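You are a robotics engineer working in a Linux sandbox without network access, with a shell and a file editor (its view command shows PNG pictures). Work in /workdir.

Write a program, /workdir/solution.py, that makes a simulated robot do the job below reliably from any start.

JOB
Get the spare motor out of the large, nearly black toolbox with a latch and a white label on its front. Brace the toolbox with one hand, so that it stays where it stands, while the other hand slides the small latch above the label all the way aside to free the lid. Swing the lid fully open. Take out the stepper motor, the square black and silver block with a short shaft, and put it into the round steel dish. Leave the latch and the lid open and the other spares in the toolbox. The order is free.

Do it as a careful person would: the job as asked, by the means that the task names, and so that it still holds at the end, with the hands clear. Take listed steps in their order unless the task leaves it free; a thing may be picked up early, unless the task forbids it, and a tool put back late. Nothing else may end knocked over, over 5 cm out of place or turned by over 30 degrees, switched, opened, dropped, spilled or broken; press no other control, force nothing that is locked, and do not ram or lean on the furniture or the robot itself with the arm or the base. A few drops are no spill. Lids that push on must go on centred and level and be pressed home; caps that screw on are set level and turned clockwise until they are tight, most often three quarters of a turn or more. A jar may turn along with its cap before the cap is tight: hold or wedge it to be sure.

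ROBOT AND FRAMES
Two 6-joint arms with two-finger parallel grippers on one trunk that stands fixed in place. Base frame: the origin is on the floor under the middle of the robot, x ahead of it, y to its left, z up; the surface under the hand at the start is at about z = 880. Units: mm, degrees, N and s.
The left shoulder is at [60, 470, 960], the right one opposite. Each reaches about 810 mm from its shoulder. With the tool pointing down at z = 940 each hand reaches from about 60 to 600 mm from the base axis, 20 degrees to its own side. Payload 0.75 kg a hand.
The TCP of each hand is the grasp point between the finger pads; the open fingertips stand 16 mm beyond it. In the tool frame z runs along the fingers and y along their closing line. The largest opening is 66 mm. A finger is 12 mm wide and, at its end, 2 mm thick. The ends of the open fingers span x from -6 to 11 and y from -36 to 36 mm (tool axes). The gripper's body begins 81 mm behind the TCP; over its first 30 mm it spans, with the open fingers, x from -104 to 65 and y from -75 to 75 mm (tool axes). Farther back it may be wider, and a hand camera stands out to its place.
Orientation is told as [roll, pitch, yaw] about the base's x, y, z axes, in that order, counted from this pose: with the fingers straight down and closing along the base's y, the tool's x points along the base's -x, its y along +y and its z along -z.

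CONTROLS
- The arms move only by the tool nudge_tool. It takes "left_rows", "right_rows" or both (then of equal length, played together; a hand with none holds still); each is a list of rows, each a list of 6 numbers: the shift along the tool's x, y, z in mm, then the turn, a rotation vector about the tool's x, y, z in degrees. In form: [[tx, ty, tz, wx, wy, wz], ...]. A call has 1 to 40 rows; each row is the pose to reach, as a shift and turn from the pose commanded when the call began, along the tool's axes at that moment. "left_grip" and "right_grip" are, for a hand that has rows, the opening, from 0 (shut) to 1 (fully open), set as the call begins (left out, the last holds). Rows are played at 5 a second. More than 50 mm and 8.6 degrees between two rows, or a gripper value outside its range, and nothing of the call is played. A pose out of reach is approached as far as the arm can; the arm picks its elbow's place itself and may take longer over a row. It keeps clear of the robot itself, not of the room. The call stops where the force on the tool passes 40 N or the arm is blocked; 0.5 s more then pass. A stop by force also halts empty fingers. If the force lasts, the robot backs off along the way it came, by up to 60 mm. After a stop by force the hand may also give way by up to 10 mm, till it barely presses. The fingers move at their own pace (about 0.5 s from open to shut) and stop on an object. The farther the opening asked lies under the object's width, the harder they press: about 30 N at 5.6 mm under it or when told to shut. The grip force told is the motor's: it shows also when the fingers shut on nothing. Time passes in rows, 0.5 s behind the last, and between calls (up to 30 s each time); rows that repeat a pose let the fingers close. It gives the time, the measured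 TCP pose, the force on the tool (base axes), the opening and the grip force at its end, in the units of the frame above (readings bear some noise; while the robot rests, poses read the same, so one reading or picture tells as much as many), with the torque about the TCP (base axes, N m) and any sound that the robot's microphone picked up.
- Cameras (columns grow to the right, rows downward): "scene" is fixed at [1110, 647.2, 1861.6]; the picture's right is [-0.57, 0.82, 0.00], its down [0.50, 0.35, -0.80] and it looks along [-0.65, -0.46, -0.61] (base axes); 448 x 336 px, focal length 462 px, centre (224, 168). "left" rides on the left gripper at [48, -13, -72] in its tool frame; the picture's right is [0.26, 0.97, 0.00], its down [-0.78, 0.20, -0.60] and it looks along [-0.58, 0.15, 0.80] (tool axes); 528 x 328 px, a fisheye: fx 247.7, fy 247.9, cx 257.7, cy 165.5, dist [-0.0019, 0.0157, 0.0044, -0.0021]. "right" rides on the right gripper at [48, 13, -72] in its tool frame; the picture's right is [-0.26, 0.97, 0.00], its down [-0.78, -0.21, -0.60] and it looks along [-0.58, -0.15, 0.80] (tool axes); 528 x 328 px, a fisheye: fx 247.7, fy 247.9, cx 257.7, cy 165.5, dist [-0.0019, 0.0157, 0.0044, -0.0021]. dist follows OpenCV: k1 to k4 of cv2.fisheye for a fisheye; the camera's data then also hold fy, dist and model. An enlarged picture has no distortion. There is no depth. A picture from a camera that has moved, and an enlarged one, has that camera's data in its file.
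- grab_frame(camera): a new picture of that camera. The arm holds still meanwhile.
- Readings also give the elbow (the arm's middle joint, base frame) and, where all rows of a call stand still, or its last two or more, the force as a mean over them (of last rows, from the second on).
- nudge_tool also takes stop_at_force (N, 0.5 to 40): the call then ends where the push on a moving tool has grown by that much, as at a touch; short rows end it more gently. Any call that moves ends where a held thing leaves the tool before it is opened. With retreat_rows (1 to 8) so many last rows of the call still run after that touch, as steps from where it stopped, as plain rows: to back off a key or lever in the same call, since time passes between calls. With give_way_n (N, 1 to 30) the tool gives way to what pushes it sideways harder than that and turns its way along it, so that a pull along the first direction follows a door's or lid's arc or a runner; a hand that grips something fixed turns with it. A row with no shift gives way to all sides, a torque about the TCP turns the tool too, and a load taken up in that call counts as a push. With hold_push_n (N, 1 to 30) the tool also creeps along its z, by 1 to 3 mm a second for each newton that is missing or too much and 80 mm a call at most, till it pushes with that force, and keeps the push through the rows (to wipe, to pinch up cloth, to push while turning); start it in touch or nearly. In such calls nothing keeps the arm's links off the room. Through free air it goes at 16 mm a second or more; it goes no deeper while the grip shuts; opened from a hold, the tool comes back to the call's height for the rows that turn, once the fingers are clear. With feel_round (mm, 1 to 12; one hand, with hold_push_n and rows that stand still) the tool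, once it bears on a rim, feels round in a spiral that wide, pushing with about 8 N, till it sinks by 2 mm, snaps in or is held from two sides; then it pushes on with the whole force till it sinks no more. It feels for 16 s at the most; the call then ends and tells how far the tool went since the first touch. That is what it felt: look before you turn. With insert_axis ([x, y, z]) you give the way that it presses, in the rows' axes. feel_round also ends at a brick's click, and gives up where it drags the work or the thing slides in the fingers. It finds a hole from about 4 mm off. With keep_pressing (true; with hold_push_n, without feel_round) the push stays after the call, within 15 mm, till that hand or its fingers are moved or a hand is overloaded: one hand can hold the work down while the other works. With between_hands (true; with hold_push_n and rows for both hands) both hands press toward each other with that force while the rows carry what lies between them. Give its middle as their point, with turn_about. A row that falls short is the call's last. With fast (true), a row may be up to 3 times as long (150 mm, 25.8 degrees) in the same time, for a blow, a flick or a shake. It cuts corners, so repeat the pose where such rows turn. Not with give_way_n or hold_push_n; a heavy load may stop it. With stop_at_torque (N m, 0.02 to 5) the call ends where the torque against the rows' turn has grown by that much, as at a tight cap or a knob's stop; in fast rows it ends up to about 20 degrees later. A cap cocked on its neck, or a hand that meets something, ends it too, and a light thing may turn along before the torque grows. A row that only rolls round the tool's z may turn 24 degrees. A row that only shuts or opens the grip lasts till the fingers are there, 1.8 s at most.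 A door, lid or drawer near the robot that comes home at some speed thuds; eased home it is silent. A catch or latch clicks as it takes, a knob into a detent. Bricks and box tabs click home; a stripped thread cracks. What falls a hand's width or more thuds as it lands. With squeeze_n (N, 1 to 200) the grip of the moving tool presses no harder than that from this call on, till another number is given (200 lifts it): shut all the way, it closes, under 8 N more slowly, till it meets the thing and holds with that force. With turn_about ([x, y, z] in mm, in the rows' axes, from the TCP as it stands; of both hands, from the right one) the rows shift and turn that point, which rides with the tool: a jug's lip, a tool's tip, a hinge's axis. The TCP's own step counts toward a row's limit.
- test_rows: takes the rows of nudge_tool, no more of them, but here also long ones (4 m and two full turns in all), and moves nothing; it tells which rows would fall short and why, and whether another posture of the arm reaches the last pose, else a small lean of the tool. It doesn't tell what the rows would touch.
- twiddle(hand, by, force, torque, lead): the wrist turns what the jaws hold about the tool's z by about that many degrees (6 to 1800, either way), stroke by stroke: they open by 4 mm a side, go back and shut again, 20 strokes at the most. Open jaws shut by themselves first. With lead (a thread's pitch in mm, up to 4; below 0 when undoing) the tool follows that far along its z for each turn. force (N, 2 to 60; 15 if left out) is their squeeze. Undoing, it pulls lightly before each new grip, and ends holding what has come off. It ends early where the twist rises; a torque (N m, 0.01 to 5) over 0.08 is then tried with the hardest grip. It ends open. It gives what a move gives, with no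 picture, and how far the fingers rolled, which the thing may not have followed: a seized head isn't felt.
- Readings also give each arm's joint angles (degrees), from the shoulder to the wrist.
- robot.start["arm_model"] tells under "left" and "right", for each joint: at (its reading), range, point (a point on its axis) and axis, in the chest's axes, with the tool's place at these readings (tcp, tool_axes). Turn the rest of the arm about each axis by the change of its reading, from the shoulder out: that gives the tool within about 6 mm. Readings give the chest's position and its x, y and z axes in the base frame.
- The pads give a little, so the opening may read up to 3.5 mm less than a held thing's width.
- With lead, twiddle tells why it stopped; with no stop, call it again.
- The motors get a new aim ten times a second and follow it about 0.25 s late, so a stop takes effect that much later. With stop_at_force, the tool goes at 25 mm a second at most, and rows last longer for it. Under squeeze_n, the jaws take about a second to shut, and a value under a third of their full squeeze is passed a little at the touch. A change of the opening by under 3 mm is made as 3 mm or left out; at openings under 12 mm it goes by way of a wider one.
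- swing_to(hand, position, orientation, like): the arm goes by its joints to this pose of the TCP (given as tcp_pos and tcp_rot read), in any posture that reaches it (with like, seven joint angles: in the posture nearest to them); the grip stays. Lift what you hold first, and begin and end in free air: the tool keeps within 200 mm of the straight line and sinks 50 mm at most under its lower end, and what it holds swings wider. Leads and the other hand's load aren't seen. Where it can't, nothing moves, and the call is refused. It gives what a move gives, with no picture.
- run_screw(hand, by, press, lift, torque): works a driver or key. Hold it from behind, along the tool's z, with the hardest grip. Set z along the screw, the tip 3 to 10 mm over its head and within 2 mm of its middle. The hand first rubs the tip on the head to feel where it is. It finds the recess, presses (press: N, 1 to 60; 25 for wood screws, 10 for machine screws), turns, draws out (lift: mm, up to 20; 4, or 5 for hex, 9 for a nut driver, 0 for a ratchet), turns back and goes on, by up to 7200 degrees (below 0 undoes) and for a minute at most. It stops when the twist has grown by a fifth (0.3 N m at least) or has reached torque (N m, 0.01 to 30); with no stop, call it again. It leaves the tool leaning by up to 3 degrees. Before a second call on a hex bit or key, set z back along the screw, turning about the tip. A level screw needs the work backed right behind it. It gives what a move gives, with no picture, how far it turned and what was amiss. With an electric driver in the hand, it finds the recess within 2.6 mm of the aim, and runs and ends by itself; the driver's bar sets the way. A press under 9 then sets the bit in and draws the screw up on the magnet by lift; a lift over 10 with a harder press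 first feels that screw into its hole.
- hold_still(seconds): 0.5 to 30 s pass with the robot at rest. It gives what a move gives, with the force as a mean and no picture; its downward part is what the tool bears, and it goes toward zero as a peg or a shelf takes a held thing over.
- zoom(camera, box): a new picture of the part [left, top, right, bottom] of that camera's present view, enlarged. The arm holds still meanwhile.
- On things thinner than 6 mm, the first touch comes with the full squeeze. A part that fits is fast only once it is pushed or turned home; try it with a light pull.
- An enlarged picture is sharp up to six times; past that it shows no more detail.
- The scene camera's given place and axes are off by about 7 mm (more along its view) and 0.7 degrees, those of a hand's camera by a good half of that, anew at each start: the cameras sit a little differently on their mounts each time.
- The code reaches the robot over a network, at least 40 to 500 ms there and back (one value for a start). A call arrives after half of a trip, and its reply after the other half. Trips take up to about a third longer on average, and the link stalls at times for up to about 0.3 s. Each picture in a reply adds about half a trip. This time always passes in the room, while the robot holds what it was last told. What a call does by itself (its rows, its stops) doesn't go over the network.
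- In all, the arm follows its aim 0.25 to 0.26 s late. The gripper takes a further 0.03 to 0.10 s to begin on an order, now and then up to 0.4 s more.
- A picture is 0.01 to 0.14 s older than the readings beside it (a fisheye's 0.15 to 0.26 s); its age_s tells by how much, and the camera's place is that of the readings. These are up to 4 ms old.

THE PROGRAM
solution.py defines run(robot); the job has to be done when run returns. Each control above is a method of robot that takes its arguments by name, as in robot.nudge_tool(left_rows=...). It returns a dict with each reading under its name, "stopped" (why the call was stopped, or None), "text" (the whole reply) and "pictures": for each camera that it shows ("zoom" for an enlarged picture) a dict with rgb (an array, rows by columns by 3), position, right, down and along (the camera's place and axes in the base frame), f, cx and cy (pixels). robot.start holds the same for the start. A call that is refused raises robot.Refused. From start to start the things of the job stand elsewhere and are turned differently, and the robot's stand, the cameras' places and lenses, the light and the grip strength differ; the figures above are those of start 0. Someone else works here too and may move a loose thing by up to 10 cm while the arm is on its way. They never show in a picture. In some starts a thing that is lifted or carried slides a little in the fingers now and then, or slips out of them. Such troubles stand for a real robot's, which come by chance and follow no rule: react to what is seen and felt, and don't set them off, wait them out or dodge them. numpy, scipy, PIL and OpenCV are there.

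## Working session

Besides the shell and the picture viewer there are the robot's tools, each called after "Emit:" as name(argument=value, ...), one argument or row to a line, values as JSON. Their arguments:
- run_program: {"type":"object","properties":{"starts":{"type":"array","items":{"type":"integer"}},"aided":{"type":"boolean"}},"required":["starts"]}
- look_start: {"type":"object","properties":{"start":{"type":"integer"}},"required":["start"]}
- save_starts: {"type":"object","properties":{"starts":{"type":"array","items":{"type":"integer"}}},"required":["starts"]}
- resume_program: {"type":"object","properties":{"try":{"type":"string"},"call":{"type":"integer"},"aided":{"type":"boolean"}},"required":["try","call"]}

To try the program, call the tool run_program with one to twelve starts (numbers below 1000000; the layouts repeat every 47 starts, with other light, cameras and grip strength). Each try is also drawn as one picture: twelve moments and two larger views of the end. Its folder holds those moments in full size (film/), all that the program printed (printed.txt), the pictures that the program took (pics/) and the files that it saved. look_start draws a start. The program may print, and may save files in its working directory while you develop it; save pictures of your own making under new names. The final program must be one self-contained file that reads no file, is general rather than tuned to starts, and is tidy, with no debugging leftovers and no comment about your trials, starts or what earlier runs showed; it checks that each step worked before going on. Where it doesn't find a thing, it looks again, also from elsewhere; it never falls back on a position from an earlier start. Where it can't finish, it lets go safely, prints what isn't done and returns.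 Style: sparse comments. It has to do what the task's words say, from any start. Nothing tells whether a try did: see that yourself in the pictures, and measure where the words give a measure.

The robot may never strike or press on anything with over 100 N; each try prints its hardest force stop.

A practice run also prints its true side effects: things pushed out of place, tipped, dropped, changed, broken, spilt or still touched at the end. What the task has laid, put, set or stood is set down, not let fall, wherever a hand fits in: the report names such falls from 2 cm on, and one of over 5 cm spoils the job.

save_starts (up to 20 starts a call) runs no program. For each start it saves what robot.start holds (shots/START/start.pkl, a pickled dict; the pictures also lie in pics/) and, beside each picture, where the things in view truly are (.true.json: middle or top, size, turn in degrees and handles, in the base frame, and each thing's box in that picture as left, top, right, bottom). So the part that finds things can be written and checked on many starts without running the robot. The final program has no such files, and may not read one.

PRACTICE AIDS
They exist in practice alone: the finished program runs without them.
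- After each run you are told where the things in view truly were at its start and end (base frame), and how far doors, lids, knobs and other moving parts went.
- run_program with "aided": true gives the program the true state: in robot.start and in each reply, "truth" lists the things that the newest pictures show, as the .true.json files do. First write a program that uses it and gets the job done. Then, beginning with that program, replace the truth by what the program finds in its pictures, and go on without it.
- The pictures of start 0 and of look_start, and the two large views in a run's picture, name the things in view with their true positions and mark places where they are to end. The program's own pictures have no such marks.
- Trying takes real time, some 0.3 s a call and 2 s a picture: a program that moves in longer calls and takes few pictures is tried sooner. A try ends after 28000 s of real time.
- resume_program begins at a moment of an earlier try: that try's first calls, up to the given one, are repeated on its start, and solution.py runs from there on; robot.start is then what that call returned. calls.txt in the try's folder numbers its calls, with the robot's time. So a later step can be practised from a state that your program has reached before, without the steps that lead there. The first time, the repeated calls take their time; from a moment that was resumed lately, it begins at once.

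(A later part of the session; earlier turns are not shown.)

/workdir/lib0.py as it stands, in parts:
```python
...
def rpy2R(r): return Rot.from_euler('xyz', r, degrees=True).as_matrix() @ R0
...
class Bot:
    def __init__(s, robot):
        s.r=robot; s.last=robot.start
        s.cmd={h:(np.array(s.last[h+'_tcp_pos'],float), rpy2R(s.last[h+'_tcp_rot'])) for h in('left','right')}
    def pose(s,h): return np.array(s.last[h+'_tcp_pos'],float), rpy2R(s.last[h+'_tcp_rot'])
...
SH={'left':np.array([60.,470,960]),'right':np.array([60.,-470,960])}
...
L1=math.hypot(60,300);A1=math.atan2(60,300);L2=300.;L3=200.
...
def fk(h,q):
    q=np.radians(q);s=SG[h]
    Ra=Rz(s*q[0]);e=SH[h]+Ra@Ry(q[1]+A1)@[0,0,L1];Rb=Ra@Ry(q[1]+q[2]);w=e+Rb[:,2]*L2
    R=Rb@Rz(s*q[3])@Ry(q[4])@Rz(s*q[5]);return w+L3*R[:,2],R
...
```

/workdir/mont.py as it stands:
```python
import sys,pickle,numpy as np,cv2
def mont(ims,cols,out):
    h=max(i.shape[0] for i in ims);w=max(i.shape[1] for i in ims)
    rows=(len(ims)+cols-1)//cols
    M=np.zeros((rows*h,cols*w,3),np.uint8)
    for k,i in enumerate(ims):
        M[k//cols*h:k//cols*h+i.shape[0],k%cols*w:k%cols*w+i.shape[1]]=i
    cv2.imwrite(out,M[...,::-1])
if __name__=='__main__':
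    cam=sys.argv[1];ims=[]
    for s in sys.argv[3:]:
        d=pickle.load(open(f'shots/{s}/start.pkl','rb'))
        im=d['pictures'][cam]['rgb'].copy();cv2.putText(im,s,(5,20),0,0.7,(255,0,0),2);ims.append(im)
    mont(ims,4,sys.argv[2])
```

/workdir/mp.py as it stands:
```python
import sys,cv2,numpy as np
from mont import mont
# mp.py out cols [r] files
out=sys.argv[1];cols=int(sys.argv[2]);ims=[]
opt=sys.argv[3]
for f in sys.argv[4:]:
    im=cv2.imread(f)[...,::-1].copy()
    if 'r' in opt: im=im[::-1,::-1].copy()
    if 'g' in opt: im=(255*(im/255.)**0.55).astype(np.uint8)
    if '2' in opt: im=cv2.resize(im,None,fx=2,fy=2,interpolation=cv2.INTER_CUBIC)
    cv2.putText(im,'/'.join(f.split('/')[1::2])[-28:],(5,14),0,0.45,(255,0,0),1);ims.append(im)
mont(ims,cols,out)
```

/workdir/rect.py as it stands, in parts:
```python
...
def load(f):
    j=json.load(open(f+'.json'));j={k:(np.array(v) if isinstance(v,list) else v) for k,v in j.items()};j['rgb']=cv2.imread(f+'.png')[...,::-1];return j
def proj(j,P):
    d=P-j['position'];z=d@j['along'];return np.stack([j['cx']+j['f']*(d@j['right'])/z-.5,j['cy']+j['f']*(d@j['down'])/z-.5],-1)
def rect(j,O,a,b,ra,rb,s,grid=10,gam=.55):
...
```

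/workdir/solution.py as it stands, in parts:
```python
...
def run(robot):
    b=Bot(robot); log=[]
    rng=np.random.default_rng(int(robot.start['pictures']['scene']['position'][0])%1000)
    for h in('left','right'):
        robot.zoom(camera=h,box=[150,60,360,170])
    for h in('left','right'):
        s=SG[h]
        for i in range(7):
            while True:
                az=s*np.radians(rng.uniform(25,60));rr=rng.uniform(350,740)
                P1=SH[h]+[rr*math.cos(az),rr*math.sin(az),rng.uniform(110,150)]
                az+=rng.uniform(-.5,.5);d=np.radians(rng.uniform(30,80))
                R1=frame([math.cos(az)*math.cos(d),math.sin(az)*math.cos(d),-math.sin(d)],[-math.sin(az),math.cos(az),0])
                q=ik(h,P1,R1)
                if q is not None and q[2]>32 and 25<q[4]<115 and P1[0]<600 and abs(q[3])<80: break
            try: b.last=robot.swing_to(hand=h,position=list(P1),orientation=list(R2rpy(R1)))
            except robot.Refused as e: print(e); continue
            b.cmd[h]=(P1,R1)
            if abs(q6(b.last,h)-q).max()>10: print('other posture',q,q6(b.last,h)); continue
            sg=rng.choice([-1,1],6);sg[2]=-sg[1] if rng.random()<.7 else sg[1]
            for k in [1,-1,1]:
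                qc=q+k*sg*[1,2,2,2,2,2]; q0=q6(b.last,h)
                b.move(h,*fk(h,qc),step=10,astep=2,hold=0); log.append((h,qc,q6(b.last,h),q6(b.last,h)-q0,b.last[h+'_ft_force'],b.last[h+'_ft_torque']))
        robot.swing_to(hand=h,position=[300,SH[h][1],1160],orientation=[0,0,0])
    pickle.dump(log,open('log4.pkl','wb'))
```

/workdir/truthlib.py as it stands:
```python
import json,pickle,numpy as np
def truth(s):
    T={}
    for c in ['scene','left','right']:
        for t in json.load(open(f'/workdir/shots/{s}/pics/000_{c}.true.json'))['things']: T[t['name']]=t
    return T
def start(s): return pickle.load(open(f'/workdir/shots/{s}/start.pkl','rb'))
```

```bash
cd /workdir; python3 - <<'E'
import pickle,numpy as np,glob
from lib0 import *
np.set_printoptions(suppress=True,precision=2,linewidth=160)
def levers(q):
    a=np.radians(q);p,R=fk('right',np.r_[0,q[1:]])
    re=L1*np.sin(a[1]+A1);rf=L2*np.sin(a[1]+a[2]);rt=L3*R[0,2]
    return re/1000,rf/1000,rt/1000
allX={j:[] for j in range(6)}
for f in sorted(glob.glob('runs/007*/log4.pkl')):
    L=pickle.load(open(f,'rb'))
    for h in SH:
        rows=[l for l in L if l[0]==h];sag=[];db=[];lv=[]
        for i in range(0,len(rows),3):
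            a,b=rows[i+1],rows[i+2]
            ea,eb=a[2]-a[1],b[2]-b[1]
            sag.append((ea+eb)/2);db.append((ea-eb)/2*np.sign(b[1]-a[1]));lv.append(levers(a[1]))
            for j in range(6): allX[j].append((*lv[-1],sag[-1][j],db[-1][j],*a[1]))
        print(f[9:15],h[0],len(sag),'sag',np.mean(sag,0),'db',np.mean(db,0),'sd',np.std(db,0))
for j in range(6):
    X=np.array(allX[j]);A=np.c_[X[:,:3],np.ones(len(X))]
    for k,n in((3,'sag'),(4,'db')):
        c=np.linalg.lstsq(A,X[:,k],rcond=None)[0];print(j,n,c,'sd',np.std(X[:,k]).round(2),np.std(X[:,k]-A@c).round(2))
E
python3 mp.py v/a.png 4 r runs/007_start?/pics/00[12]_zoom.png
```

```text
start2 l 7 sag [-0.02  1.35  0.23 -0.01  0.18 -0.07] db [0.13 1.14 0.44 0.18 0.29 0.16] sd [0.06 0.13 0.1  0.1  0.09 0.07]
start2 r 7 sag [ 0.    1.05  0.41 -0.05 -0.01 -0.02] db [0.15 0.98 0.56 0.24 0.24 0.16] sd [0.1  0.18 0.1  0.22 0.17 0.3 ]
start3 l 7 sag [-0.01  1.34  0.33  0.12  0.16 -0.09] db [0.16 1.07 0.5  0.15 0.28 0.1 ] sd [0.03 0.14 0.15 0.13 0.1  0.13]
start3 r 7 sag [ 0.01  1.21  0.35 -0.1   0.07  0.01] db [0.17 0.87 0.51 0.15 0.19 0.11] sd [0.05 0.14 0.14 0.11 0.14 0.11]
start4 l 7 sag [ 0.01  1.27  0.29 -0.06  0.15 -0.05] db [0.14 1.07 0.41 0.2  0.24 0.12] sd [0.07 0.15 0.14 0.14 0.14 0.17]
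start4 r 7 sag [-0.02  1.22  0.28  0.02  0.18 -0.05] db [0.2  1.02 0.64 0.15 0.36 0.1 ] sd [0.07 0.15 0.1  0.13 0.12 0.15]
start5 l 7 sag [-0.01  1.35  0.27  0.03  0.15 -0.12] db [0.16 1.08 0.46 0.23 0.16 0.24] sd [0.02 0.22 0.22 0.1  0.17 0.11]
start5 r 7 sag [-0.02  1.11  0.35  0.03  0.04 -0.06] db [0.09 0.99 0.4  0.25 0.35 0.21] sd [0.05 0.19 0.1  0.22 0.05 0.29]
start6 l 7 sag [ 0.01  1.16  0.31 -0.05  0.09  0.04] db [0.21 1.06 0.39 0.23 0.23 0.34] sd [0.11 0.17 0.1  0.18 0.16 0.17]
start6 r 7 sag [ 0.01  1.31  0.36  0.03  0.15 -0.04] db [0.17 0.96 0.39 0.11 0.34 0.08] sd [0.05 0.15 0.11 0.17 0.19 0.2 ]
start7 l 7 sag [-0.01  1.34  0.26  0.06  0.17 -0.12] db [0.15 1.17 0.56 0.24 0.29 0.29] sd [0.07 0.13 0.06 0.08 0.11 0.11]
start7 r 7 sag [ 0.01  1.39  0.33 -0.01  0.06 -0.03] db [0.11 1.05 0.39 0.11 0.26 0.22] sd [0.07 0.11 0.14 0.14 0.12 0.17]
0 sag [ 0.18  0.   -0.45  0.03] sd 0.07 0.07
0 db [-0.01 -1.59 -0.31  0.66] sd 0.07 0.07
1 sag [ 3.6   6.51  1.2  -1.1 ] sd 0.29 0.11
1 db [ 1.75 -0.99  0.65  1.12] sd 0.18 0.11
2 sag [-0.33 -7.95 -0.38  2.74] sd 0.18 0.17
2 db [-0.41 -2.5  -0.02  1.25] sd 0.15 0.15
3 sag [-0.43 -5.97  1.38  1.66] sd 0.2 0.19
3 db [-0.37  3.06 -0.17 -0.67] sd 0.16 0.15
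4 sag [ 0.47  5.97  0.72 -1.77] sd 0.17 0.16
4 db [-0.18 -1.39  0.34  0.66] sd 0.15 0.15
5 sag [-0.13  1.44 -0.92 -0.37] sd 0.16 0.16
5 db [ 0.29  3.25 -1.25 -0.68] sd 0.19 0.19
```

View /workdir/v/a.png

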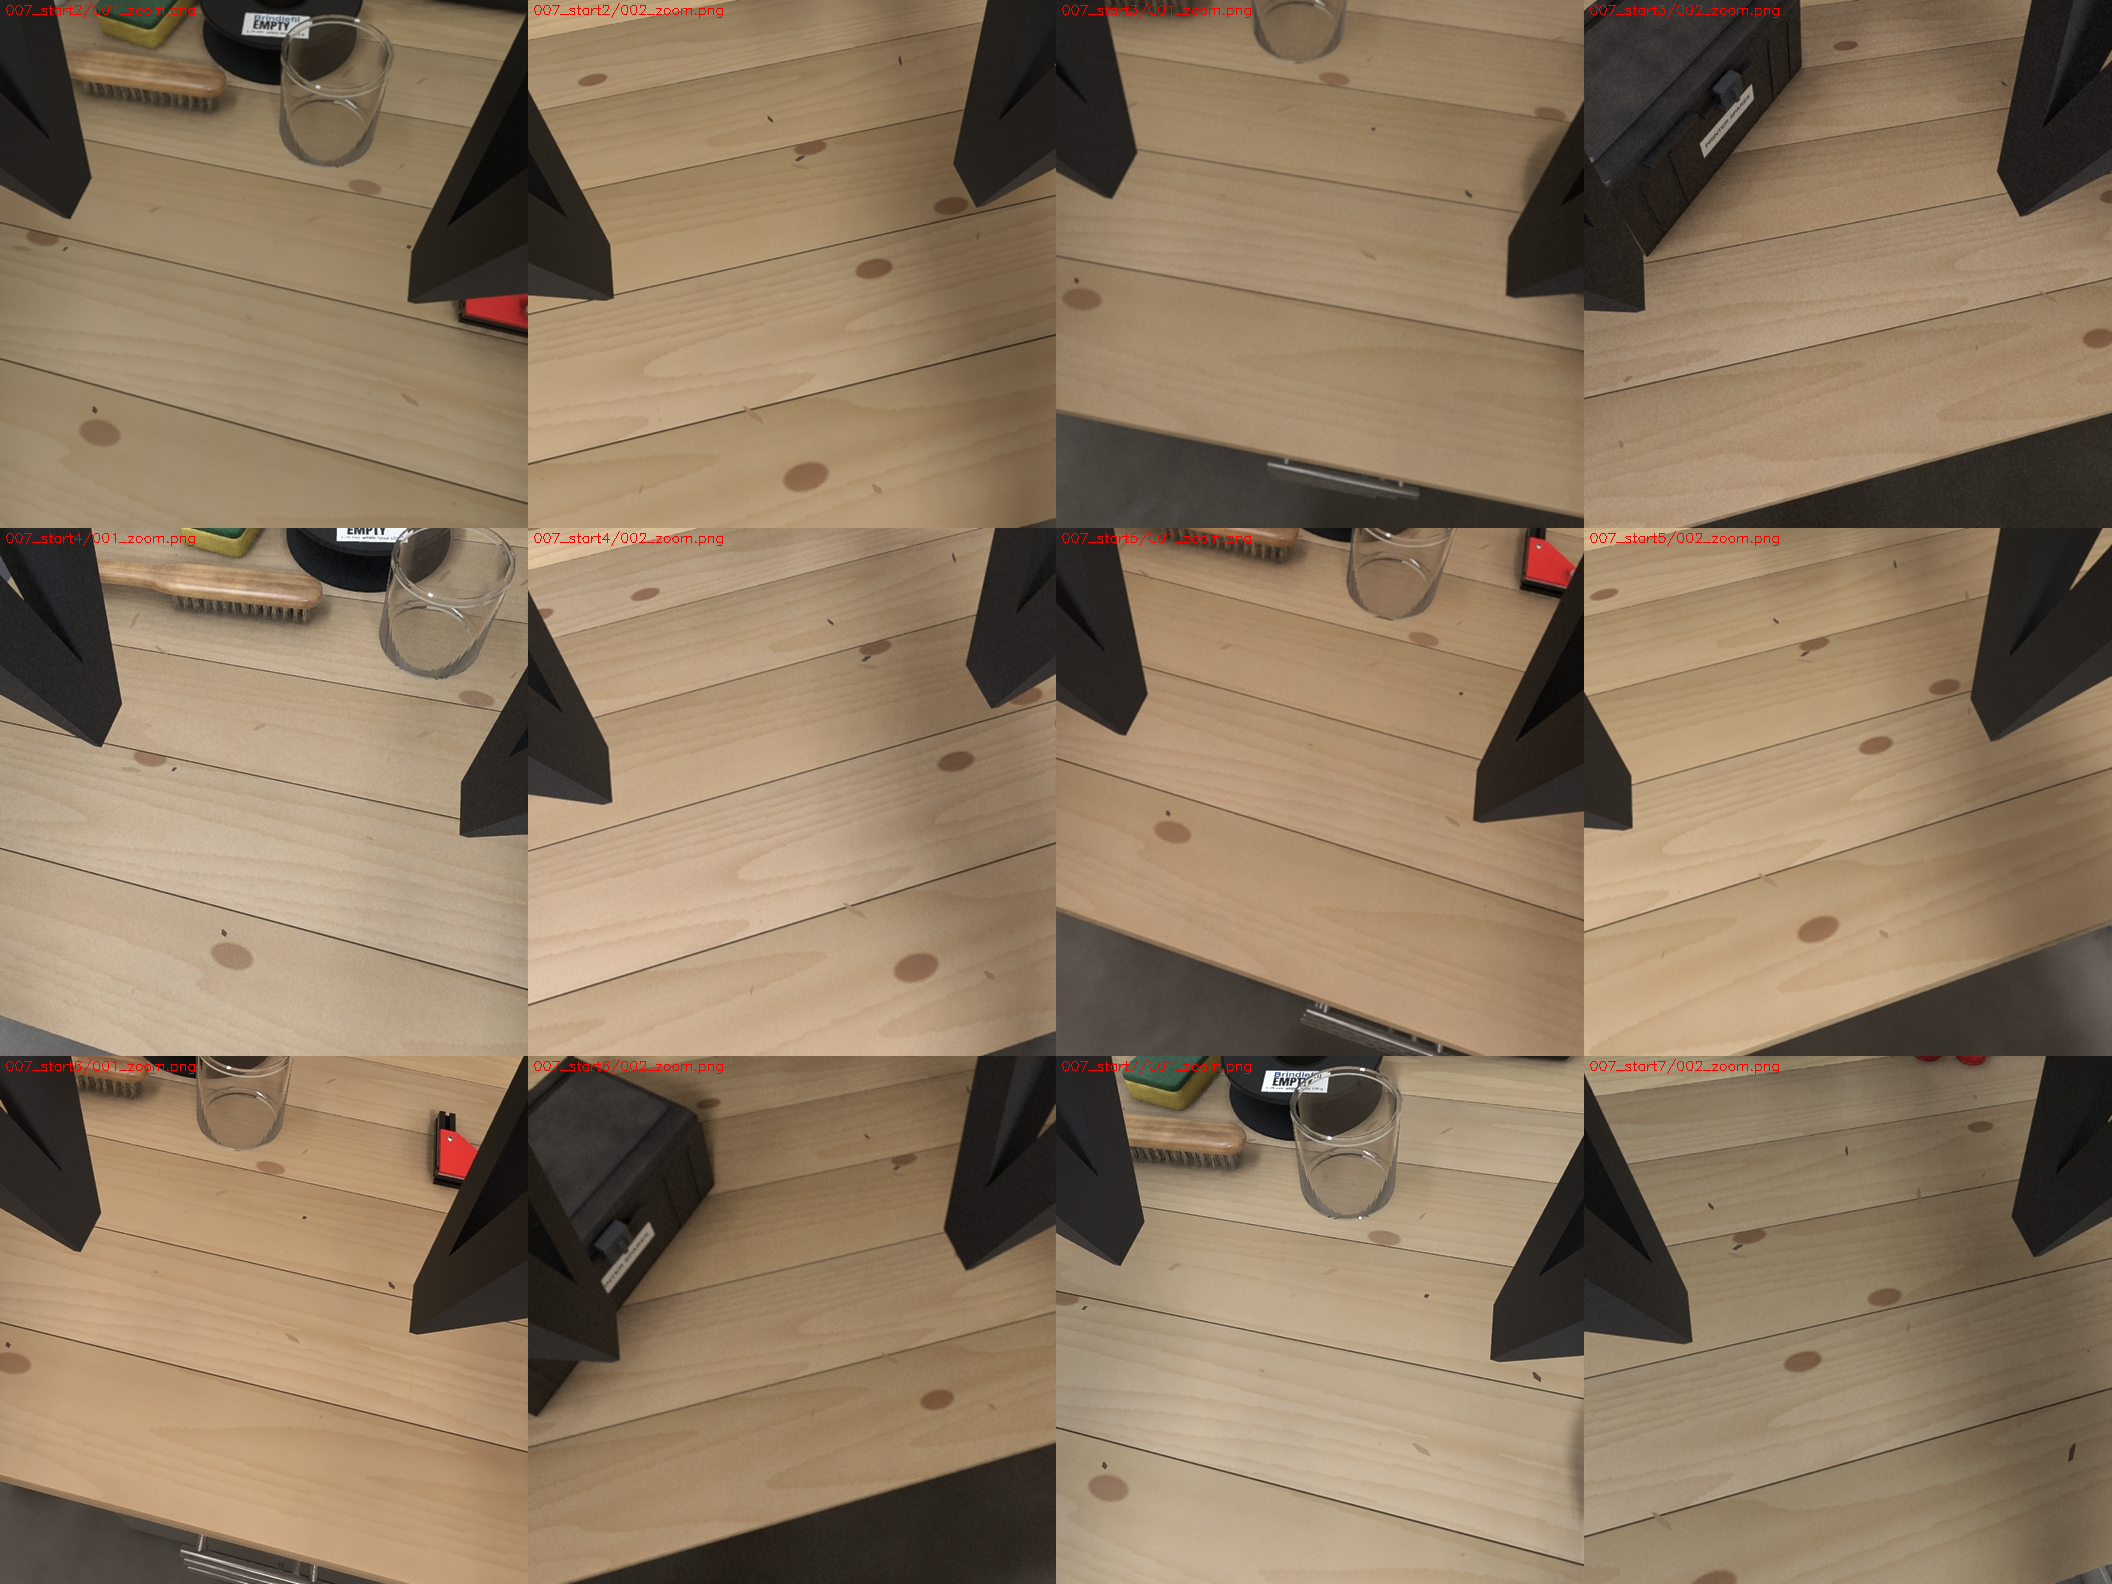

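```bash
cd /workdir; cat > fing.py <<'E'
import glob,json,numpy as np,cv2
from rect import load
from lib0 import *
from truthlib import *
from scipy.optimize import least_squares
np.set_printoptions(suppress=True,precision=2,linewidth=160)
data=[]
for s in range(2,8):
    st=start(s)
    for k,h in((1,'left'),(2,'right')):
        if (s,k) in((3,2),(6,2),(2,1)): continue
        j=load(f'runs/007_start{s}/pics/00{k}_zoom')
        p,R=np.array(st[h+'_tcp_pos']),rpy2R(st[h+'_tcp_rot'])
        Rc=Rot.from_matrix(R.T@np.column_stack([j['right'],j['down'],j['along']])).as_matrix();pc=R.T@(j['position']-p)
        print(h,pc,Rc.T.ravel().round(3),j['f'],j['cx'],j['cy'])
        g=cv2.resize(cv2.GaussianBlur(j['rgb'][...,0],(0,0),.7),None,fx=4,fy=4,interpolation=cv2.INTER_CUBIC)
        m=(g<110).astype(np.uint8)
        cs=sorted(cv2.findContours(m,cv2.RETR_EXTERNAL,cv2.CHAIN_APPROX_NONE)[0],key=cv2.contourArea)[::-1]
        for sy in(-1,1):
            q=Rc.T@(np.array([4,33*sy,8])-pc);u=np.array([j['cx'],j['cy']])+j['f']*q[:2]/q[2]
            c=max(cs[:6],key=lambda c:cv2.pointPolygonTest(c,tuple(4*u),True))[:,0]
            c=(c+.5)/4;c=c[(c.min(1)>3)&(c.max(1)<525)&(np.linalg.norm(c-u,axis=1)<120)][::12]
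            data.append((s*2+k,sy,pc,Rc,j['f'],np.array([j['cx'],j['cy']]),c))
ids=sorted({d[0] for d in data})
def verts(m,sy):
    xa,xb,t,sa,sb,si,so,sb2=m;L=50
    return np.array([[xa-sa*L,sy*(33+si*L),16-L],[xa,sy*33,16],[xb,sy*33,16],[xb,sy*(33+t),16],[xb+sb*L,sy*(33+t+so*L),16-L]])
def res(x):
    r=[]
    for i,sy,pc,Rc,f,c0,c in data:
        d=x[8+6*ids.index(i):][:6]
        q=(verts(x[:8],sy)-pc-d[:3])@(Rot.from_rotvec(d[3:],degrees=True).as_matrix()@Rc);u=c0+f*q[:,:2]/q[:,2:]
        a=u[:-1];b=u[1:]-a;t=np.clip(((c[:,None]-a)*b).sum(-1)/(b*b).sum(-1),0,1)
        D=c[:,None]-a-t[...,None]*b;n=np.linalg.norm(D,axis=-1);k=n.argmin(1);ar=np.arange(len(c))
        r+=list(n[ar,k]*np.sign(D[ar,k,0]*b[k,1]-D[ar,k,1]*b[k,0]))
    e=x[8:].reshape(-1,6)
    return np.r_[r,(e[:,:3]/2.5).ravel(),(e[:,3:]/.25).ravel(),(x[5]-.09)*300,(x[4]-.23)*300]
x0=np.r_[-2,10,1.2,.36,.23,.09,.45,0,np.zeros(6*len(ids))]
s=least_squares(res,x0,loss='soft_l1',f_scale=5);s=least_squares(res,s.x,loss='cauchy',f_scale=1)
print(np.round(s.x[:8],3).tolist(),np.median(abs(s.fun)));print(s.x[8:].reshape(-1,6),s.x[8:].reshape(-1,6).mean(0))
E
python3 fing.py
```

```text
right [ 48.64  12.28 -71.61] [-0.26  0.97 -0.   -0.78 -0.21 -0.6  -0.58 -0.15  0.8 ] 546.8 271.6 391.4
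left [ 48.72 -12.78 -73.18] [ 0.26  0.97  0.   -0.78  0.21 -0.6  -0.58  0.15  0.8 ] 546.8 271.6 391.4
left [ 48.43 -12.69 -72.99] [ 0.26  0.97  0.   -0.78  0.21 -0.6  -0.58  0.15  0.8 ] 546.8 271.6 391.4
right [ 48.56  12.52 -71.61] [-0.26  0.97  0.   -0.78 -0.2  -0.6  -0.58 -0.15  0.8 ] 546.8 271.6 391.4
left [ 48.22 -12.51 -73.46] [ 0.26  0.97  0.   -0.78  0.21 -0.6  -0.58  0.15  0.8 ] 546.8 271.6 391.4
right [ 48.46  12.34 -71.69] [-0.26  0.97  0.   -0.78 -0.2  -0.6  -0.58 -0.15  0.8 ] 546.8 271.6 391.4
left [ 45.93 -11.88 -70.44] [ 0.25  0.97 -0.   -0.78  0.2  -0.6  -0.58  0.15  0.8 ] 546.8 271.6 391.4
left [ 48.49 -13.17 -73.47] [ 0.26  0.97  0.   -0.78  0.2  -0.6  -0.58  0.15  0.8 ] 546.8 271.6 391.4
right [ 48.12  12.86 -71.83] [-0.26  0.97  0.   -0.78 -0.21 -0.59 -0.57 -0.15  0.8 ] 546.8 271.6 391.4
[-2.329, 16.224, -28.053, 0.134, -0.094, -0.015, 1.488, 87438649521.318] 0.8563141497719612
[[-38.88   0.44 -12.71  -0.07  27.46  -1.75]
 [  0.88 -13.16  15.64  -5.2   -7.82  -6.79]
 [ -0.46   6.9   -3.09   1.02  -0.1    0.37]
 [ -0.78  -0.28   4.09  -2.13   0.08  -0.  ]
 [  1.37   1.43  -3.44   1.92  -0.43   0.67]
 [  0.13  -5.62  -4.18  -0.37   0.15   0.02]
 [  7.29   0.62 -10.53   2.2    0.03   0.57]
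 [ -1.69   3.14   1.72   1.76  -0.73  -0.04]
 [-24.87   2.29 -37.84   3.26  19.75  -4.93]] [-6.33 -0.47 -5.59  0.27  4.26 -1.32]
```

```bash
cd /workdir; python3 - <<'E'
import re
s=open('fing.py').read()
s=s.replace("        print(h,pc,Rc.T.ravel().round(3),j['f'],j['cx'],j['cy'])\n","")
s=s.replace("if (s,k) in((3,2),(6,2),(2,1)): continue","if (s,k) in((3,2),(6,2),(2,1),(3,1),(5,1),(6,1),(7,2)): continue")
s=s.replace("m=(g<110).astype(np.uint8)","m=cv2.morphologyEx((g<100).astype(np.uint8),cv2.MORPH_OPEN,np.ones((9,9)))")
s=s.replace("c=(c+.5)/4;c=c[(c.min(1)>3)&(c.max(1)<525)&(np.linalg.norm(c-u,axis=1)<120)][::12]","c=(c+.5)/4;u=c[np.argmin(c[:,1])];c=c[(c.min(1)>3)&(c.max(1)<525)&(np.linalg.norm(c-u,axis=1)<130)][::12];tips.setdefault(s*2+k,[]).append(u)")
s=s.replace("data=[]","data=[];tips={}")
s=s.replace("s=least_squares(res,x0,loss='soft_l1',f_scale=5)","""for i in ids:
    _,_,pc,Rc,f,c0,_=[d for d in data if d[0]==i][0]
    def r0(d):
        q=(np.array([[10,-33.5,16],[10,33.5,16]])-pc-d)@Rc;return (c0+f*q[:,:2]/q[:,2:]-tips[i]).ravel()
    x0[8+6*ids.index(i):][:3]=least_squares(r0,np.zeros(3)).x
print(x0[8:].reshape(-1,6))
s=least_squares(res,x0,loss='cauchy',f_scale=3)""")
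s=s.replace("(x[4]-.23)*300]","(x[4]-.23)*300,x[7]]")
open('fing.py','w').write(s)
E
python3 fing.py
```

```text
[[-1.25 -0.65  2.79  0.    0.    0.  ]
 [ 1.09  5.98 -1.42  0.    0.    0.  ]
 [ 1.09  2.46  6.35  0.    0.    0.  ]
 [ 2.19 -5.41 -2.85  0.    0.    0.  ]
 [-1.08  1.21  2.93  0.    0.    0.  ]]
[-1.284, 8.761, 1.58, 0.339, 0.205, 0.09, 0.424, 0.0] 0.12826329896364846
[[-0.9   1.14 -1.51 -0.21 -0.   -0.04]
 [ 0.23  4.66 -2.91 -0.14  0.06  0.13]
 [ 0.33  2.68  5.34 -0.31 -0.    0.11]
 [ 1.52 -4.66 -3.66  0.26 -0.08 -0.15]
 [-1.01  0.35  2.31  0.18 -0.63 -0.22]] [ 0.04  0.83 -0.09 -0.04 -0.13 -0.03]
```

```bash
mkdir -p /workdir/src; cd /workdir/src; cat > a_geom.py <<'E'
"""Open the toolbox and put its stepper motor into the steel dish. Units: mm, degrees, N."""
import itertools
import math

import cv2
import numpy as np
from scipy.optimize import least_squares
from scipy.spatial.transform import Rotation

TABLE = 880.0
X, Y, Z = np.eye(3)


class Failed(Exception):
    pass


# ---------------------------------------------------------------- geometry

def unit(v):
    v = np.asarray(v, float)
    return v / np.linalg.norm(v, axis=-1, keepdims=True)


def turn(rotvec):
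    return cv2.Rodrigues(np.radians(np.asarray(rotvec, float)))[0]


def rotvec(R):
    return Rotation.from_matrix(R).as_rotvec(degrees=True)


def pose(R=np.eye(3), p=(0, 0, 0)):
    T = np.eye(4)
    T[:3, :3], T[:3, 3] = R, p
    return T


def flat_pose(x, y, yaw, z=TABLE):
    return pose(turn(yaw * Z), (x, y, z))


def yaw_of(T):
    return math.degrees(math.atan2(T[1, 0], T[0, 0]))


def wrap(angle, period=360):
    return (angle + period / 2) % period - period / 2


def inv(T):
    return pose(T[:3, :3].T, -T[:3, :3].T @ T[:3, 3])


def apply(T, points):
    return np.asarray(points, float) @ T[:3, :3].T + T[:3, 3]


def shifted(T, shift):
    return pose(T[:3, :3], T[:3, 3] + shift)


def blend(A, B, t):
    R = turn(t * rotvec(B[:3, :3] @ A[:3, :3].T)) @ A[:3, :3]
    return pose(R, (1 - t) * A[:3, 3] + t * B[:3, 3])


def gap(A, B):
    return np.linalg.norm(A[:3, 3] - B[:3, 3]), np.linalg.norm(rotvec(A[:3, :3].T @ B[:3, :3]))


def heading(azimuth):
    return np.array([math.cos(math.radians(azimuth)), math.sin(math.radians(azimuth)), 0.0])


def aimed(azimuth, dip, roll=0.0):
    """Tool axes for fingers that point along an azimuth, dipped below level; at roll 0 they close level."""
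    return turn(azimuth * Z) @ turn((90 + dip) * Y) @ turn(roll * Z)


def placed(R, tool_point, at):
    return pose(R, np.asarray(at, float) - R @ tool_point)

E
cat > b_arm.py <<'E'

# ---------------------------------------------------------------- arms

UPPER_ARM, UPPER_BEND, FOREARM, HAND = math.hypot(60, 300), math.atan2(60, 300), 300.0, 200.0
JOINT_LOW = np.array([-175, -104, 2, -175, -105, -175.0])
JOINT_HIGH = np.array([175, 70, 178, 175, 126, 175.0])
TOOL_DOWN = np.diag([-1.0, 1.0, -1.0])
OPEN = 66.0


def rot_z(a):
    c, s = math.cos(a), math.sin(a)
    return np.array([[c, -s, 0], [s, c, 0], [0, 0, 1]])


def rot_y(a):
    c, s = math.cos(a), math.sin(a)
    return np.array([[c, 0, s], [0, 1, 0], [-s, 0, c]])


class Linkage:
    """Kinematics of one arm; side is 1 for the right arm and -1 for its mirror image."""

    def __init__(self, side):
        self.side = side
        self.shoulder = np.array([60.0, -470.0 * side, 960.0])

    def links(self, q):
        q = np.radians(q)
        waist = rot_z(self.side * q[0])
        elbow = self.shoulder + UPPER_ARM * (waist @ rot_y(q[1] + UPPER_BEND))[:, 2]
        fore = waist @ rot_y(q[1] + q[2])
        wrist = elbow + FOREARM * fore[:, 2]
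        R = fore @ rot_z(self.side * q[3]) @ rot_y(q[4]) @ rot_z(self.side * q[5])
        return elbow, wrist, pose(R, wrist + HAND * R[:, 2])

    def fk(self, q):
        return self.links(q)[2]

    def ik(self, T, near=None):
        """Joint angles for a tool pose, elbow up, or None where it is too far."""
        w = T[:3, 3] - HAND * T[:3, 2] - self.shoulder
        c = (w @ w - UPPER_ARM ** 2 - FOREARM ** 2) / (2 * UPPER_ARM * FOREARM)
        if abs(c) > 1:
            return None
        waist, bend = math.atan2(w[1], w[0]), math.acos(c)
        lean = math.atan2(math.hypot(w[0], w[1]), w[2]) - math.atan2(FOREARM * math.sin(bend), UPPER_ARM + FOREARM * c)
        M = (rot_z(waist) @ rot_y(lean + bend)).T @ T[:3, :3]
        pitch = math.acos(max(-1, min(1, M[2, 2])))
        both = [np.degrees([self.side * waist, lean - UPPER_BEND, bend + UPPER_BEND,
                            self.side * math.atan2(k * M[1, 2], k * M[0, 2]), k * pitch,
                            self.side * math.atan2(k * M[2, 1], -k * M[2, 0])]) for k in (1, -1)]
        return both[0] if near is None else min(both, key=lambda q: np.abs(wrap(q - near)[3:5]).sum())

    def sag(self, q):
        """How far each joint hangs from its command, friction aside."""
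        elbow, wrist, T = self.links(q)
        out = heading(self.side * q[0])
        e, w, t = (out @ (p - self.shoulder) / 1000 for p in (elbow, wrist, T[:3, 3]))
        return np.array([0, 3.6 * e + 1.2 * (t - w) + 0.82, 0.3, 0, 0.7 * (t - w), 0])


class Arm(Linkage):
    """One arm, steered in true coordinates, with its sag and joint friction allowed for."""

    def __init__(self, robot, name):
        super().__init__(1 if name == "right" else -1)
        self.robot, self.name = robot, name
        self.friction = np.array([0.16, 1.05, 0.46, 0.18, 0.27, 0.18])
        self.bias = np.zeros(6)
        self.error_shift, self.error_turn = np.zeros(3), np.eye(3)
        self.read(robot.start)
        self.aim = self.reading
        self.opening = OPEN
        picture = robot.start["pictures"][name]
        self.camera = inv(self.reading) @ camera_pose(picture)

    def read(self, reply):
        R = Rotation.from_euler("xyz", reply[self.name + "_tcp_rot"], degrees=True).as_matrix() @ TOOL_DOWN
        self.reading = pose(R, reply[self.name + "_tcp_pos"])
        self.joints = np.delete(np.array(reply[self.name + "_joint angles"], float), 2)
        q = self.ik(self.reading, self.joints)
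        self.q = self.joints if q is None or np.abs(q - self.joints).max() > 3 else q
        self.width = reply[self.name + "_width"]
        self.force = np.array(reply[self.name + "_ft_force"], float)
        self.reply = reply

    @property
    def tool(self):
        return pose(self.error_turn @ self.reading[:3, :3], self.reading[:3, 3] + self.error_shift)

    def locate(self, tool):
        """Take the tool's true pose from a picture."""
        self.error_shift = tool[:3, 3] - self.reading[:3, 3]
        self.error_turn = tool[:3, :3] @ self.reading[:3, :3].T

    def as_read(self, T):
        return pose(self.error_turn.T @ T[:3, :3], T[:3, 3] - self.error_shift)

    def strain(self):
        """Command minus position of each joint, without the sag."""
        aim = self.ik(self.aim, self.q)
        return np.zeros(6) if aim is None else wrap(aim - self.q) + self.sag(self.q) - self.bias

    def play(self, aims, **options):
        """Send commanded poses as rows. Returns why the arm stopped, or None."""
        for first in range(0, len(aims), 40):
            part = aims[first:first + 40]
            steps = [inv(self.aim) @ T for T in part]
            rows = [[float(v) for v in (*S[:3, 3], *rotvec(S[:3, :3]))] for S in steps]
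            reply = self.robot.nudge_tool(**{self.name + "_rows": rows, self.name + "_grip": self.opening / OPEN}, **options)
            self.read(reply)
            self.aim = part[-1]
            if reply["stopped"]:
                self.aim = self.reading
                return reply["stopped"]
        return None

    def drive(self, path, **options):
        """Follow joint positions, one a row, leading each joint by its friction."""
        lead = np.clip(self.strain() / self.friction, -1, 1)
        aims, last, before = [], self.aim, self.q
        for q in path:
            lead = np.clip(lead + 2 * (q - before) / 0.12, -1, 1)
            before = q
            T = self.fk(q - self.sag(q) + lead * self.friction + self.bias)
            far, angle = gap(last, T)
            n = int(max(far / 48, angle / 8.2)) + 1
            aims += [blend(last, T, (k + 1) / n) for k in range(n)]
            last = T
        return self.play(aims, **options)

    def line(self, targets, pace=20.0):
        """Joint positions along straight lines through true poses; pace is mm a row."""
        path, last, q = [], self.reading, self.q
        for target in targets:
            target = self.as_read(target)
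            far, angle = gap(last, target)
            n = int(max(far / pace, angle / min(6.0, pace / 2))) + 1
            for k in range(n):
                q = self.ik(blend(last, target, (k + 1) / n), q)
                if q is None or (q < JOINT_LOW).any() or (q > JOINT_HIGH).any():
                    raise Failed(f"the {self.name} hand cannot reach")
                path.append(q)
            last = target
        return path

    def move(self, *targets, pace=20.0, **options):
        return self.drive(self.line(targets, pace), **options)

    def settle(self, target, within=1.0, pace=20.0):
        """Move through free air, and correct until the reading is on the target."""
        for attempt in range(4):
            before, path = self.q, self.line([target], pace)
            stopped = self.drive(path)
            if stopped:
                raise Failed(f"the {self.name} hand was stopped: {stopped}")
            miss = path[-1] - self.q
            way = path[-1] - (path[-2] if len(path) > 1 else before)
            self.bias = np.clip(self.bias + np.where(np.abs(way) > 0.05, miss, 0), -0.5, 0.5)
            if DEBUG: print('  settle', self.name, attempt, (self.tool - target)[:3, 3].round(1), miss.round(2), way.round(2))
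            if gap(self.tool, target)[0] < within:
                break

    def grip(self, opening, rows=3, **options):
        self.opening = opening
        return self.play([self.aim] * rows, **options)

E
cat > c_view.py <<'E'

# ---------------------------------------------------------------- pictures

def camera_pose(picture):
    axes = np.column_stack([picture["right"], picture["down"], picture["along"]])
    return pose(Rotation.from_matrix(axes).as_matrix(), picture["position"])


def pixel(picture, points):
    """Where points in the camera's own frame fall in its whole picture, fisheye or not."""
    p = np.asarray(points, float)
    off = np.hypot(p[..., 0], p[..., 1]) + 1e-9
    scale = np.arctan2(off, p[..., 2]) / off if picture.get("model") == "fisheye" else 1 / np.maximum(p[..., 2], 1)
    return p[..., :2] * (picture["f"] * scale)[..., None] + (picture["cx"], picture["cy"])


class View:
    """A picture without distortion, and the pose of the camera that took it."""

    def __init__(self, picture, camera):
        self.rgb = np.asarray(picture["rgb"]).astype(np.float32)
        self.f, self.centre = picture["f"], np.array([picture["cx"], picture["cy"]]) - 0.5
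        self.camera = camera
        self.size = np.array(self.rgb.shape[1::-1])
        self.light = cv2.GaussianBlur(self.rgb.mean(2), (0, 0), 0.8)
        self.tone = np.log(self.light + 12)
        self.hidden = np.zeros(self.light.shape, np.uint8)

    def project(self, points):
        p = (np.asarray(points, float) - self.camera[:3, 3]) @ self.camera[:3, :3]
        return self.centre + self.f * p[..., :2] / np.maximum(p[..., 2:], 1)

    def rays(self, uv):
        d = (np.asarray(uv, float) - self.centre) / self.f
        return np.concatenate([d, np.ones_like(d[..., :1])], -1) @ self.camera[:3, :3].T

    def on_level(self, uv, height):
        d = self.rays(uv)
        return self.camera[:3, 3] + d * (height - self.camera[2, 3]) / d[..., 2:]

    def sample(self, image, uv):
        flat = np.asarray(uv, np.float32).reshape(-1, 2)
        padded = np.resize(flat, (-(-len(flat) // 1024), 1024, 2))
        values = cv2.remap(image, padded, None, cv2.INTER_LINEAR, borderMode=cv2.BORDER_REPLICATE)
        return values.reshape(-1, *image.shape[2:])[:len(flat)].reshape(np.shape(uv)[:-1] + image.shape[2:])

    def shows(self, uv):
        return ((uv > 1) & (uv < self.size - 2)).all(-1) & (self.sample(self.hidden, uv) == 0)

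    def hide(self, points, margin=0):
        """Leave out what lies behind the convex hull of these points."""
        hull = cv2.convexHull(np.clip(self.project(points), -9000, 9000).round().astype(np.int32))
        cv2.fillConvexPoly(self.hidden, hull, 255)
        if margin:
            cv2.polylines(self.hidden, [hull], True, 255, 2 * int(margin))

    def normals(self, edges):
        """Picture points of model edges, and unit normals toward their brighter side."""
        uv = self.project(edges[:, 0])
        along = unit(self.project(edges[:, 0] + edges[:, 1]) - uv + 1e-9)
        normal = np.stack([-along[:, 1], along[:, 0]], -1)
        side = ((self.project(edges[:, 0] + edges[:, 2]) - uv) * normal).sum(-1)
        return uv, normal * np.where(side < 0, -1, 1)[:, None]

    def match(self, edges, reach, contrast, either=False):
        """Look across each edge for the step in brightness. Gives points, normals and which were found."""
        uv, normal = self.normals(edges)
        offsets = np.arange(-reach - 2, reach + 2.1, 0.5)
        lines = uv[:, None] + offsets[:, None] * normal[:, None]
        profile = self.sample(self.light, lines)
        step = profile[:, 6:] - profile[:, :-6]
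        step = np.abs(step) if either else step
        offsets, rows = offsets[3:-3], np.arange(len(uv))
        relative = step / ((profile[:, 6:] + profile[:, :-6]) / 2 + 12)
        weight = self.shows(lines[:, 3:-3]) * (1 - 0.4 * (offsets / (reach + 1)) ** 2)
        k = 1 + np.argmax((np.sqrt(np.maximum(step, 0) * np.maximum(relative, 0)) * weight)[:, 1:-1], 1)
        a, b, c = step[rows, k - 1], step[rows, k], step[rows, k + 1]
        at = offsets[k] + 0.25 * np.clip((a - c) / np.minimum(a - 2 * b + c, -1e-6), -2, 2)
        found = (relative[rows, k] > contrast) & self.shows(uv) & (weight[rows, k] > 0)
        return uv + at[:, None] * normal, normal, found


def edge(a, b, brighter, count):
    """Samples of a straight edge: rows of point, direction and the way to its brighter side."""
    a, b = np.asarray(a, float), np.asarray(b, float)
    t = (np.arange(count) + 1.0)[:, None] / (count + 1)
    return np.stack([a + t * (b - a), np.tile(unit(b - a), (count, 1)), np.tile(unit(brighter), (count, 1))], 1)


def moved(T, edges):
    out = edges @ T[:3, :3].T
    out[:, 0] += T[:3, 3]
    return out


def fit_edges(view, model, x, spread, reaches, contrast=0.15, either=False):
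    """Fit the parameters of model(x) -> edges to the picture; spread is how far each may be from zero.
    Gives the parameters, and for each edge whether it shows and whether it lies on a step in the picture."""
    x = np.array(x, float)
    for reach in reaches:
        target, normal, found = view.match(model(x), reach, contrast, either)
        if found.sum() < 6:
            break

        def misses(x):
            return ((view.project(model(x)[:, 0]) - target) * normal).sum(1)[found]

        for _ in range(4):
            r = misses(x)
            J = np.stack([(misses(x + d) - r) / 0.01 for d in 0.01 * np.eye(len(x))], 1)
            w = 1 / (1 + (r / max(0.6, reach / 4)) ** 2) ** 2
            prior = np.diag(1 / np.square(spread))
            x -= np.linalg.solve(J.T @ (w[:, None] * J) + prior, J.T @ (w * r) + prior @ x)
    edges = model(x)
    target, _, found = view.match(edges, 3, contrast, either)
    uv = view.project(edges[:, 0])
    return x, view.shows(uv), found & (np.linalg.norm(target - uv, axis=1) < 1.5)


def nudged(T, x):
    """A pose shifted by x[:3] and turned by x[3:] about its own origin."""
    return pose(turn(x[3:6]) @ T[:3, :3], T[:3, 3] + x[:3])

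E
cat > d_hand.py <<'E'

# ---------------------------------------------------------------- hand cameras

TIP_X, TIP_Z = 3.75, 16.0


def finger_section(back, side, opening=OPEN):
    """Corners of a finger's cross-section, so far behind its tip."""
    low, high = -1.3 - 0.339 * back, 8.8 + 0.205 * back
    inner, outer = opening / 2 + 0.09 * back, opening / 2 + min(1.6 + 0.424 * back, 27)
    return np.array([[x, side * y, TIP_Z - back] for x, y in ((low, inner), (high, inner), (high, outer), (low, outer))])


def finger_outline():
    parts = []
    for side in (-1, 1):
        tip, base = finger_section(0, side), finger_section(24, side)
        parts += [edge(tip[0], base[0], -X, 14), edge(tip[0], tip[1], Z, 10), edge(tip[2], base[2], X, 14)]
    return np.concatenate(parts)


class Hand(Arm):
    """An arm with its camera."""

    def __init__(self, robot, name):
        super().__init__(robot, name)
        self.lens = robot.start["pictures"][name]

    def look(self, points, margin=0.15, hide=True):
        """An enlarged picture of these points."""
        camera = self.tool @ self.camera
        uv = pixel(self.lens, apply(inv(camera), points))
        size = np.array(self.lens["rgb"].shape[1::-1])
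        middle, half = (uv.max(0) + uv.min(0)) / 2, np.maximum(np.ptp(uv, axis=0) * (0.5 + margin), 44)
        low = np.clip(middle - half, 0, size - 88)
        high = np.clip(middle + half, low + 88, size)
        reply = self.robot.zoom(camera=self.name, box=[float(v) for v in (*low, *high)])
        view = View(reply["pictures"]["zoom"], camera)
        if hide:
            for side in (-1, 1):
                knuckle = [[31, side * (self.width / 2 + y), z] for y in (5, 27) for z in (-50, -58)]
                for part in (np.r_[finger_section(0, side, self.width), finger_section(56, side, self.width)],
                             np.r_[finger_section(56, side, self.width), finger_section(76, side, self.width), knuckle]):
                    view.hide(apply(self.tool, part), 3 + view.f / 150)
        return view

    def calibrate(self):
        """Find where the camera sits on its mount from the open fingertips, seen against the table."""
        outline = finger_outline()
        view = self.look(apply(self.tool, outline[:, 0]), 0.2, hide=False)
        view.camera = self.camera
        uv, normal = view.normals(outline)
        guesses = np.array(list(itertools.product(np.arange(-10, 10.1), np.arange(-10, 10.1), np.arange(-10, 10.1, 2))))
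        guesses = guesses @ self.camera[:3, :3].T
        uv = view.project(outline[::2, 0] - guesses[:, None])
        step = view.sample(view.tone, uv + 4 * normal[::2]) - view.sample(view.tone, uv - 4 * normal[::2])
        start = np.r_[guesses[np.clip(step, -0.3, 0.6).sum(1).argmax()], 0, 0, 0]
        x, _, good = fit_edges(view, lambda x: moved(self.camera @ inv(nudged(self.camera, x)), outline),
                               start, [5, 5, 5, 0.1, 0.1, 0.1], (8, 4, 2), 0.3)
        if DEBUG: print('calib', self.name, x.round(2), good.reshape(2, -1).mean(1))
        if good.reshape(2, -1).mean(1).min() < 0.6:
            return False
        self.camera = nudged(self.camera, x)
        return True

E
cat > x1.py <<'E'
DEBUG=True
np.set_printoptions(suppress=True,precision=2,linewidth=170)
FRONT=-63.0
LABEL=np.array([[-35,-63.2,53.6],[35,-63.2,53.6],[35,-63.2,33.6],[-35,-63.2,33.6]])
def label_edges():
    c=LABEL.mean(0)
    return np.concatenate([edge(LABEL[i],LABEL[(i+1)%4],c-(LABEL[i]+LABEL[(i+1)%4])/2,n) for i,n in enumerate((24,12,24,12))])
def find_label(view,box):
    want=view.project(apply(box,LABEL));area=cv2.contourArea(want.astype(np.float32));best=None
    lo,hi=np.percentile(view.tone,[10,99.5])
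    for t in(0.45,0.6,0.75,0.3):
        m=((view.tone>lo+t*(hi-lo))&(view.hidden==0)).astype(np.uint8)
        for c in cv2.findContours(m,cv2.RETR_LIST,cv2.CHAIN_APPROX_SIMPLE)[0]:
            if not 0.4*area<cv2.contourArea(c)<2.5*area: continue
            quad=cv2.approxPolyN(cv2.convexHull(c),4).reshape(-1,2).astype(float)
            if len(quad)!=4: continue
            d,quad=min(((np.abs((k-k.mean(0))-(want-want.mean(0))).mean(),k) for q in(quad,quad[::-1]) for k in(np.roll(q,i,0) for i in range(4))),key=lambda a:a[0])
            if best is None or d<best[0]: best=(d,quad)
    if best is None: return None
    L=box@pose(p=LABEL.mean(0));rel=LABEL-LABEL.mean(0)
    x=least_squares(lambda x:np.r_[(view.project(apply(nudged(L,x),rel))-best[1]).ravel(),x[3:]/3],np.zeros(6)).x
    E=moved(pose(p=-LABEL.mean(0)),label_edges())
    x,sh,good=fit_edges(view,lambda x:moved(nudged(L,x),E),x,[50,50,50,8,8,8],(6,3,2),0.25)
    return nudged(L,x)@pose(p=-LABEL.mean(0)),good.mean()
def fix(h,box):
    v=h.look(apply(box,LABEL),0.35);r=find_label(v,box)
    if r is None: print('no label');return
    before=h.tool
    h.locate(box@inv(r[0])@h.tool)
    print('fix',r[1].round(2),'shift',h.error_shift,'turn',rotvec(h.error_turn),'intool',h.reading[:3,:3].T@rotvec(h.error_turn),'change',(inv(box)@h.tool-inv(box)@before)[:3,3],'q',h.q.round())
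E
cat > x2.py <<'E'
def run(robot):
    T={t['name']:t for t in robot.start['truth']}
    c=T['spares case'];box=flat_pose(*c['centre'][:2],c['yaw'])
    h=Hand(robot,'right');h.calibrate();Hand(robot,'left').calibrate()
    tip=np.array([TIP_X,33,TIP_Z])
    R=aimed(80,45)
    def at(p,R=R,tip=tip): return box@placed(R,tip,p)
    def show(s): print(s,apply(inv(box)@h.tool,tip),'F',box[:3,:3].T@h.force,'strain',h.strain(),h.reply['stopped'],[ (t['name'][-5:],t.get('now'),t['centre']) for t in robot.grab_frame(camera='scene')['truth'] if t['name'] in('spares case','spares case latch')])
    h.settle(at([-22,-130,140]),pace=35);fix(h,box)
    for p in([-22,-110,100],[-22,-90,88],[-10,-90,88],[-22,-90,88],[-22,-100,88],[-22,-80,88],[-22,-80,100],[-22,-80,87]):
        h.settle(at(p));fix(h,box)
    h.settle(at([-22,-71,86]));fix(h,box)
    for x in(-14,-10,-6,-2,2,6,10,14,18,22,26):
        h.move(at([x,-71,86]),pace=4);show(x);fix(h,box)
    h.move(at([5,-72,86]),at([0,-100,90]),pace=8);h.look(apply(box,[[-90,-63,30],[60,-63,105]]))
E
cd ..; cat src/[a-d]_*.py src/x1.py src/x2.py > solution.py
```

```text
(no output)
```

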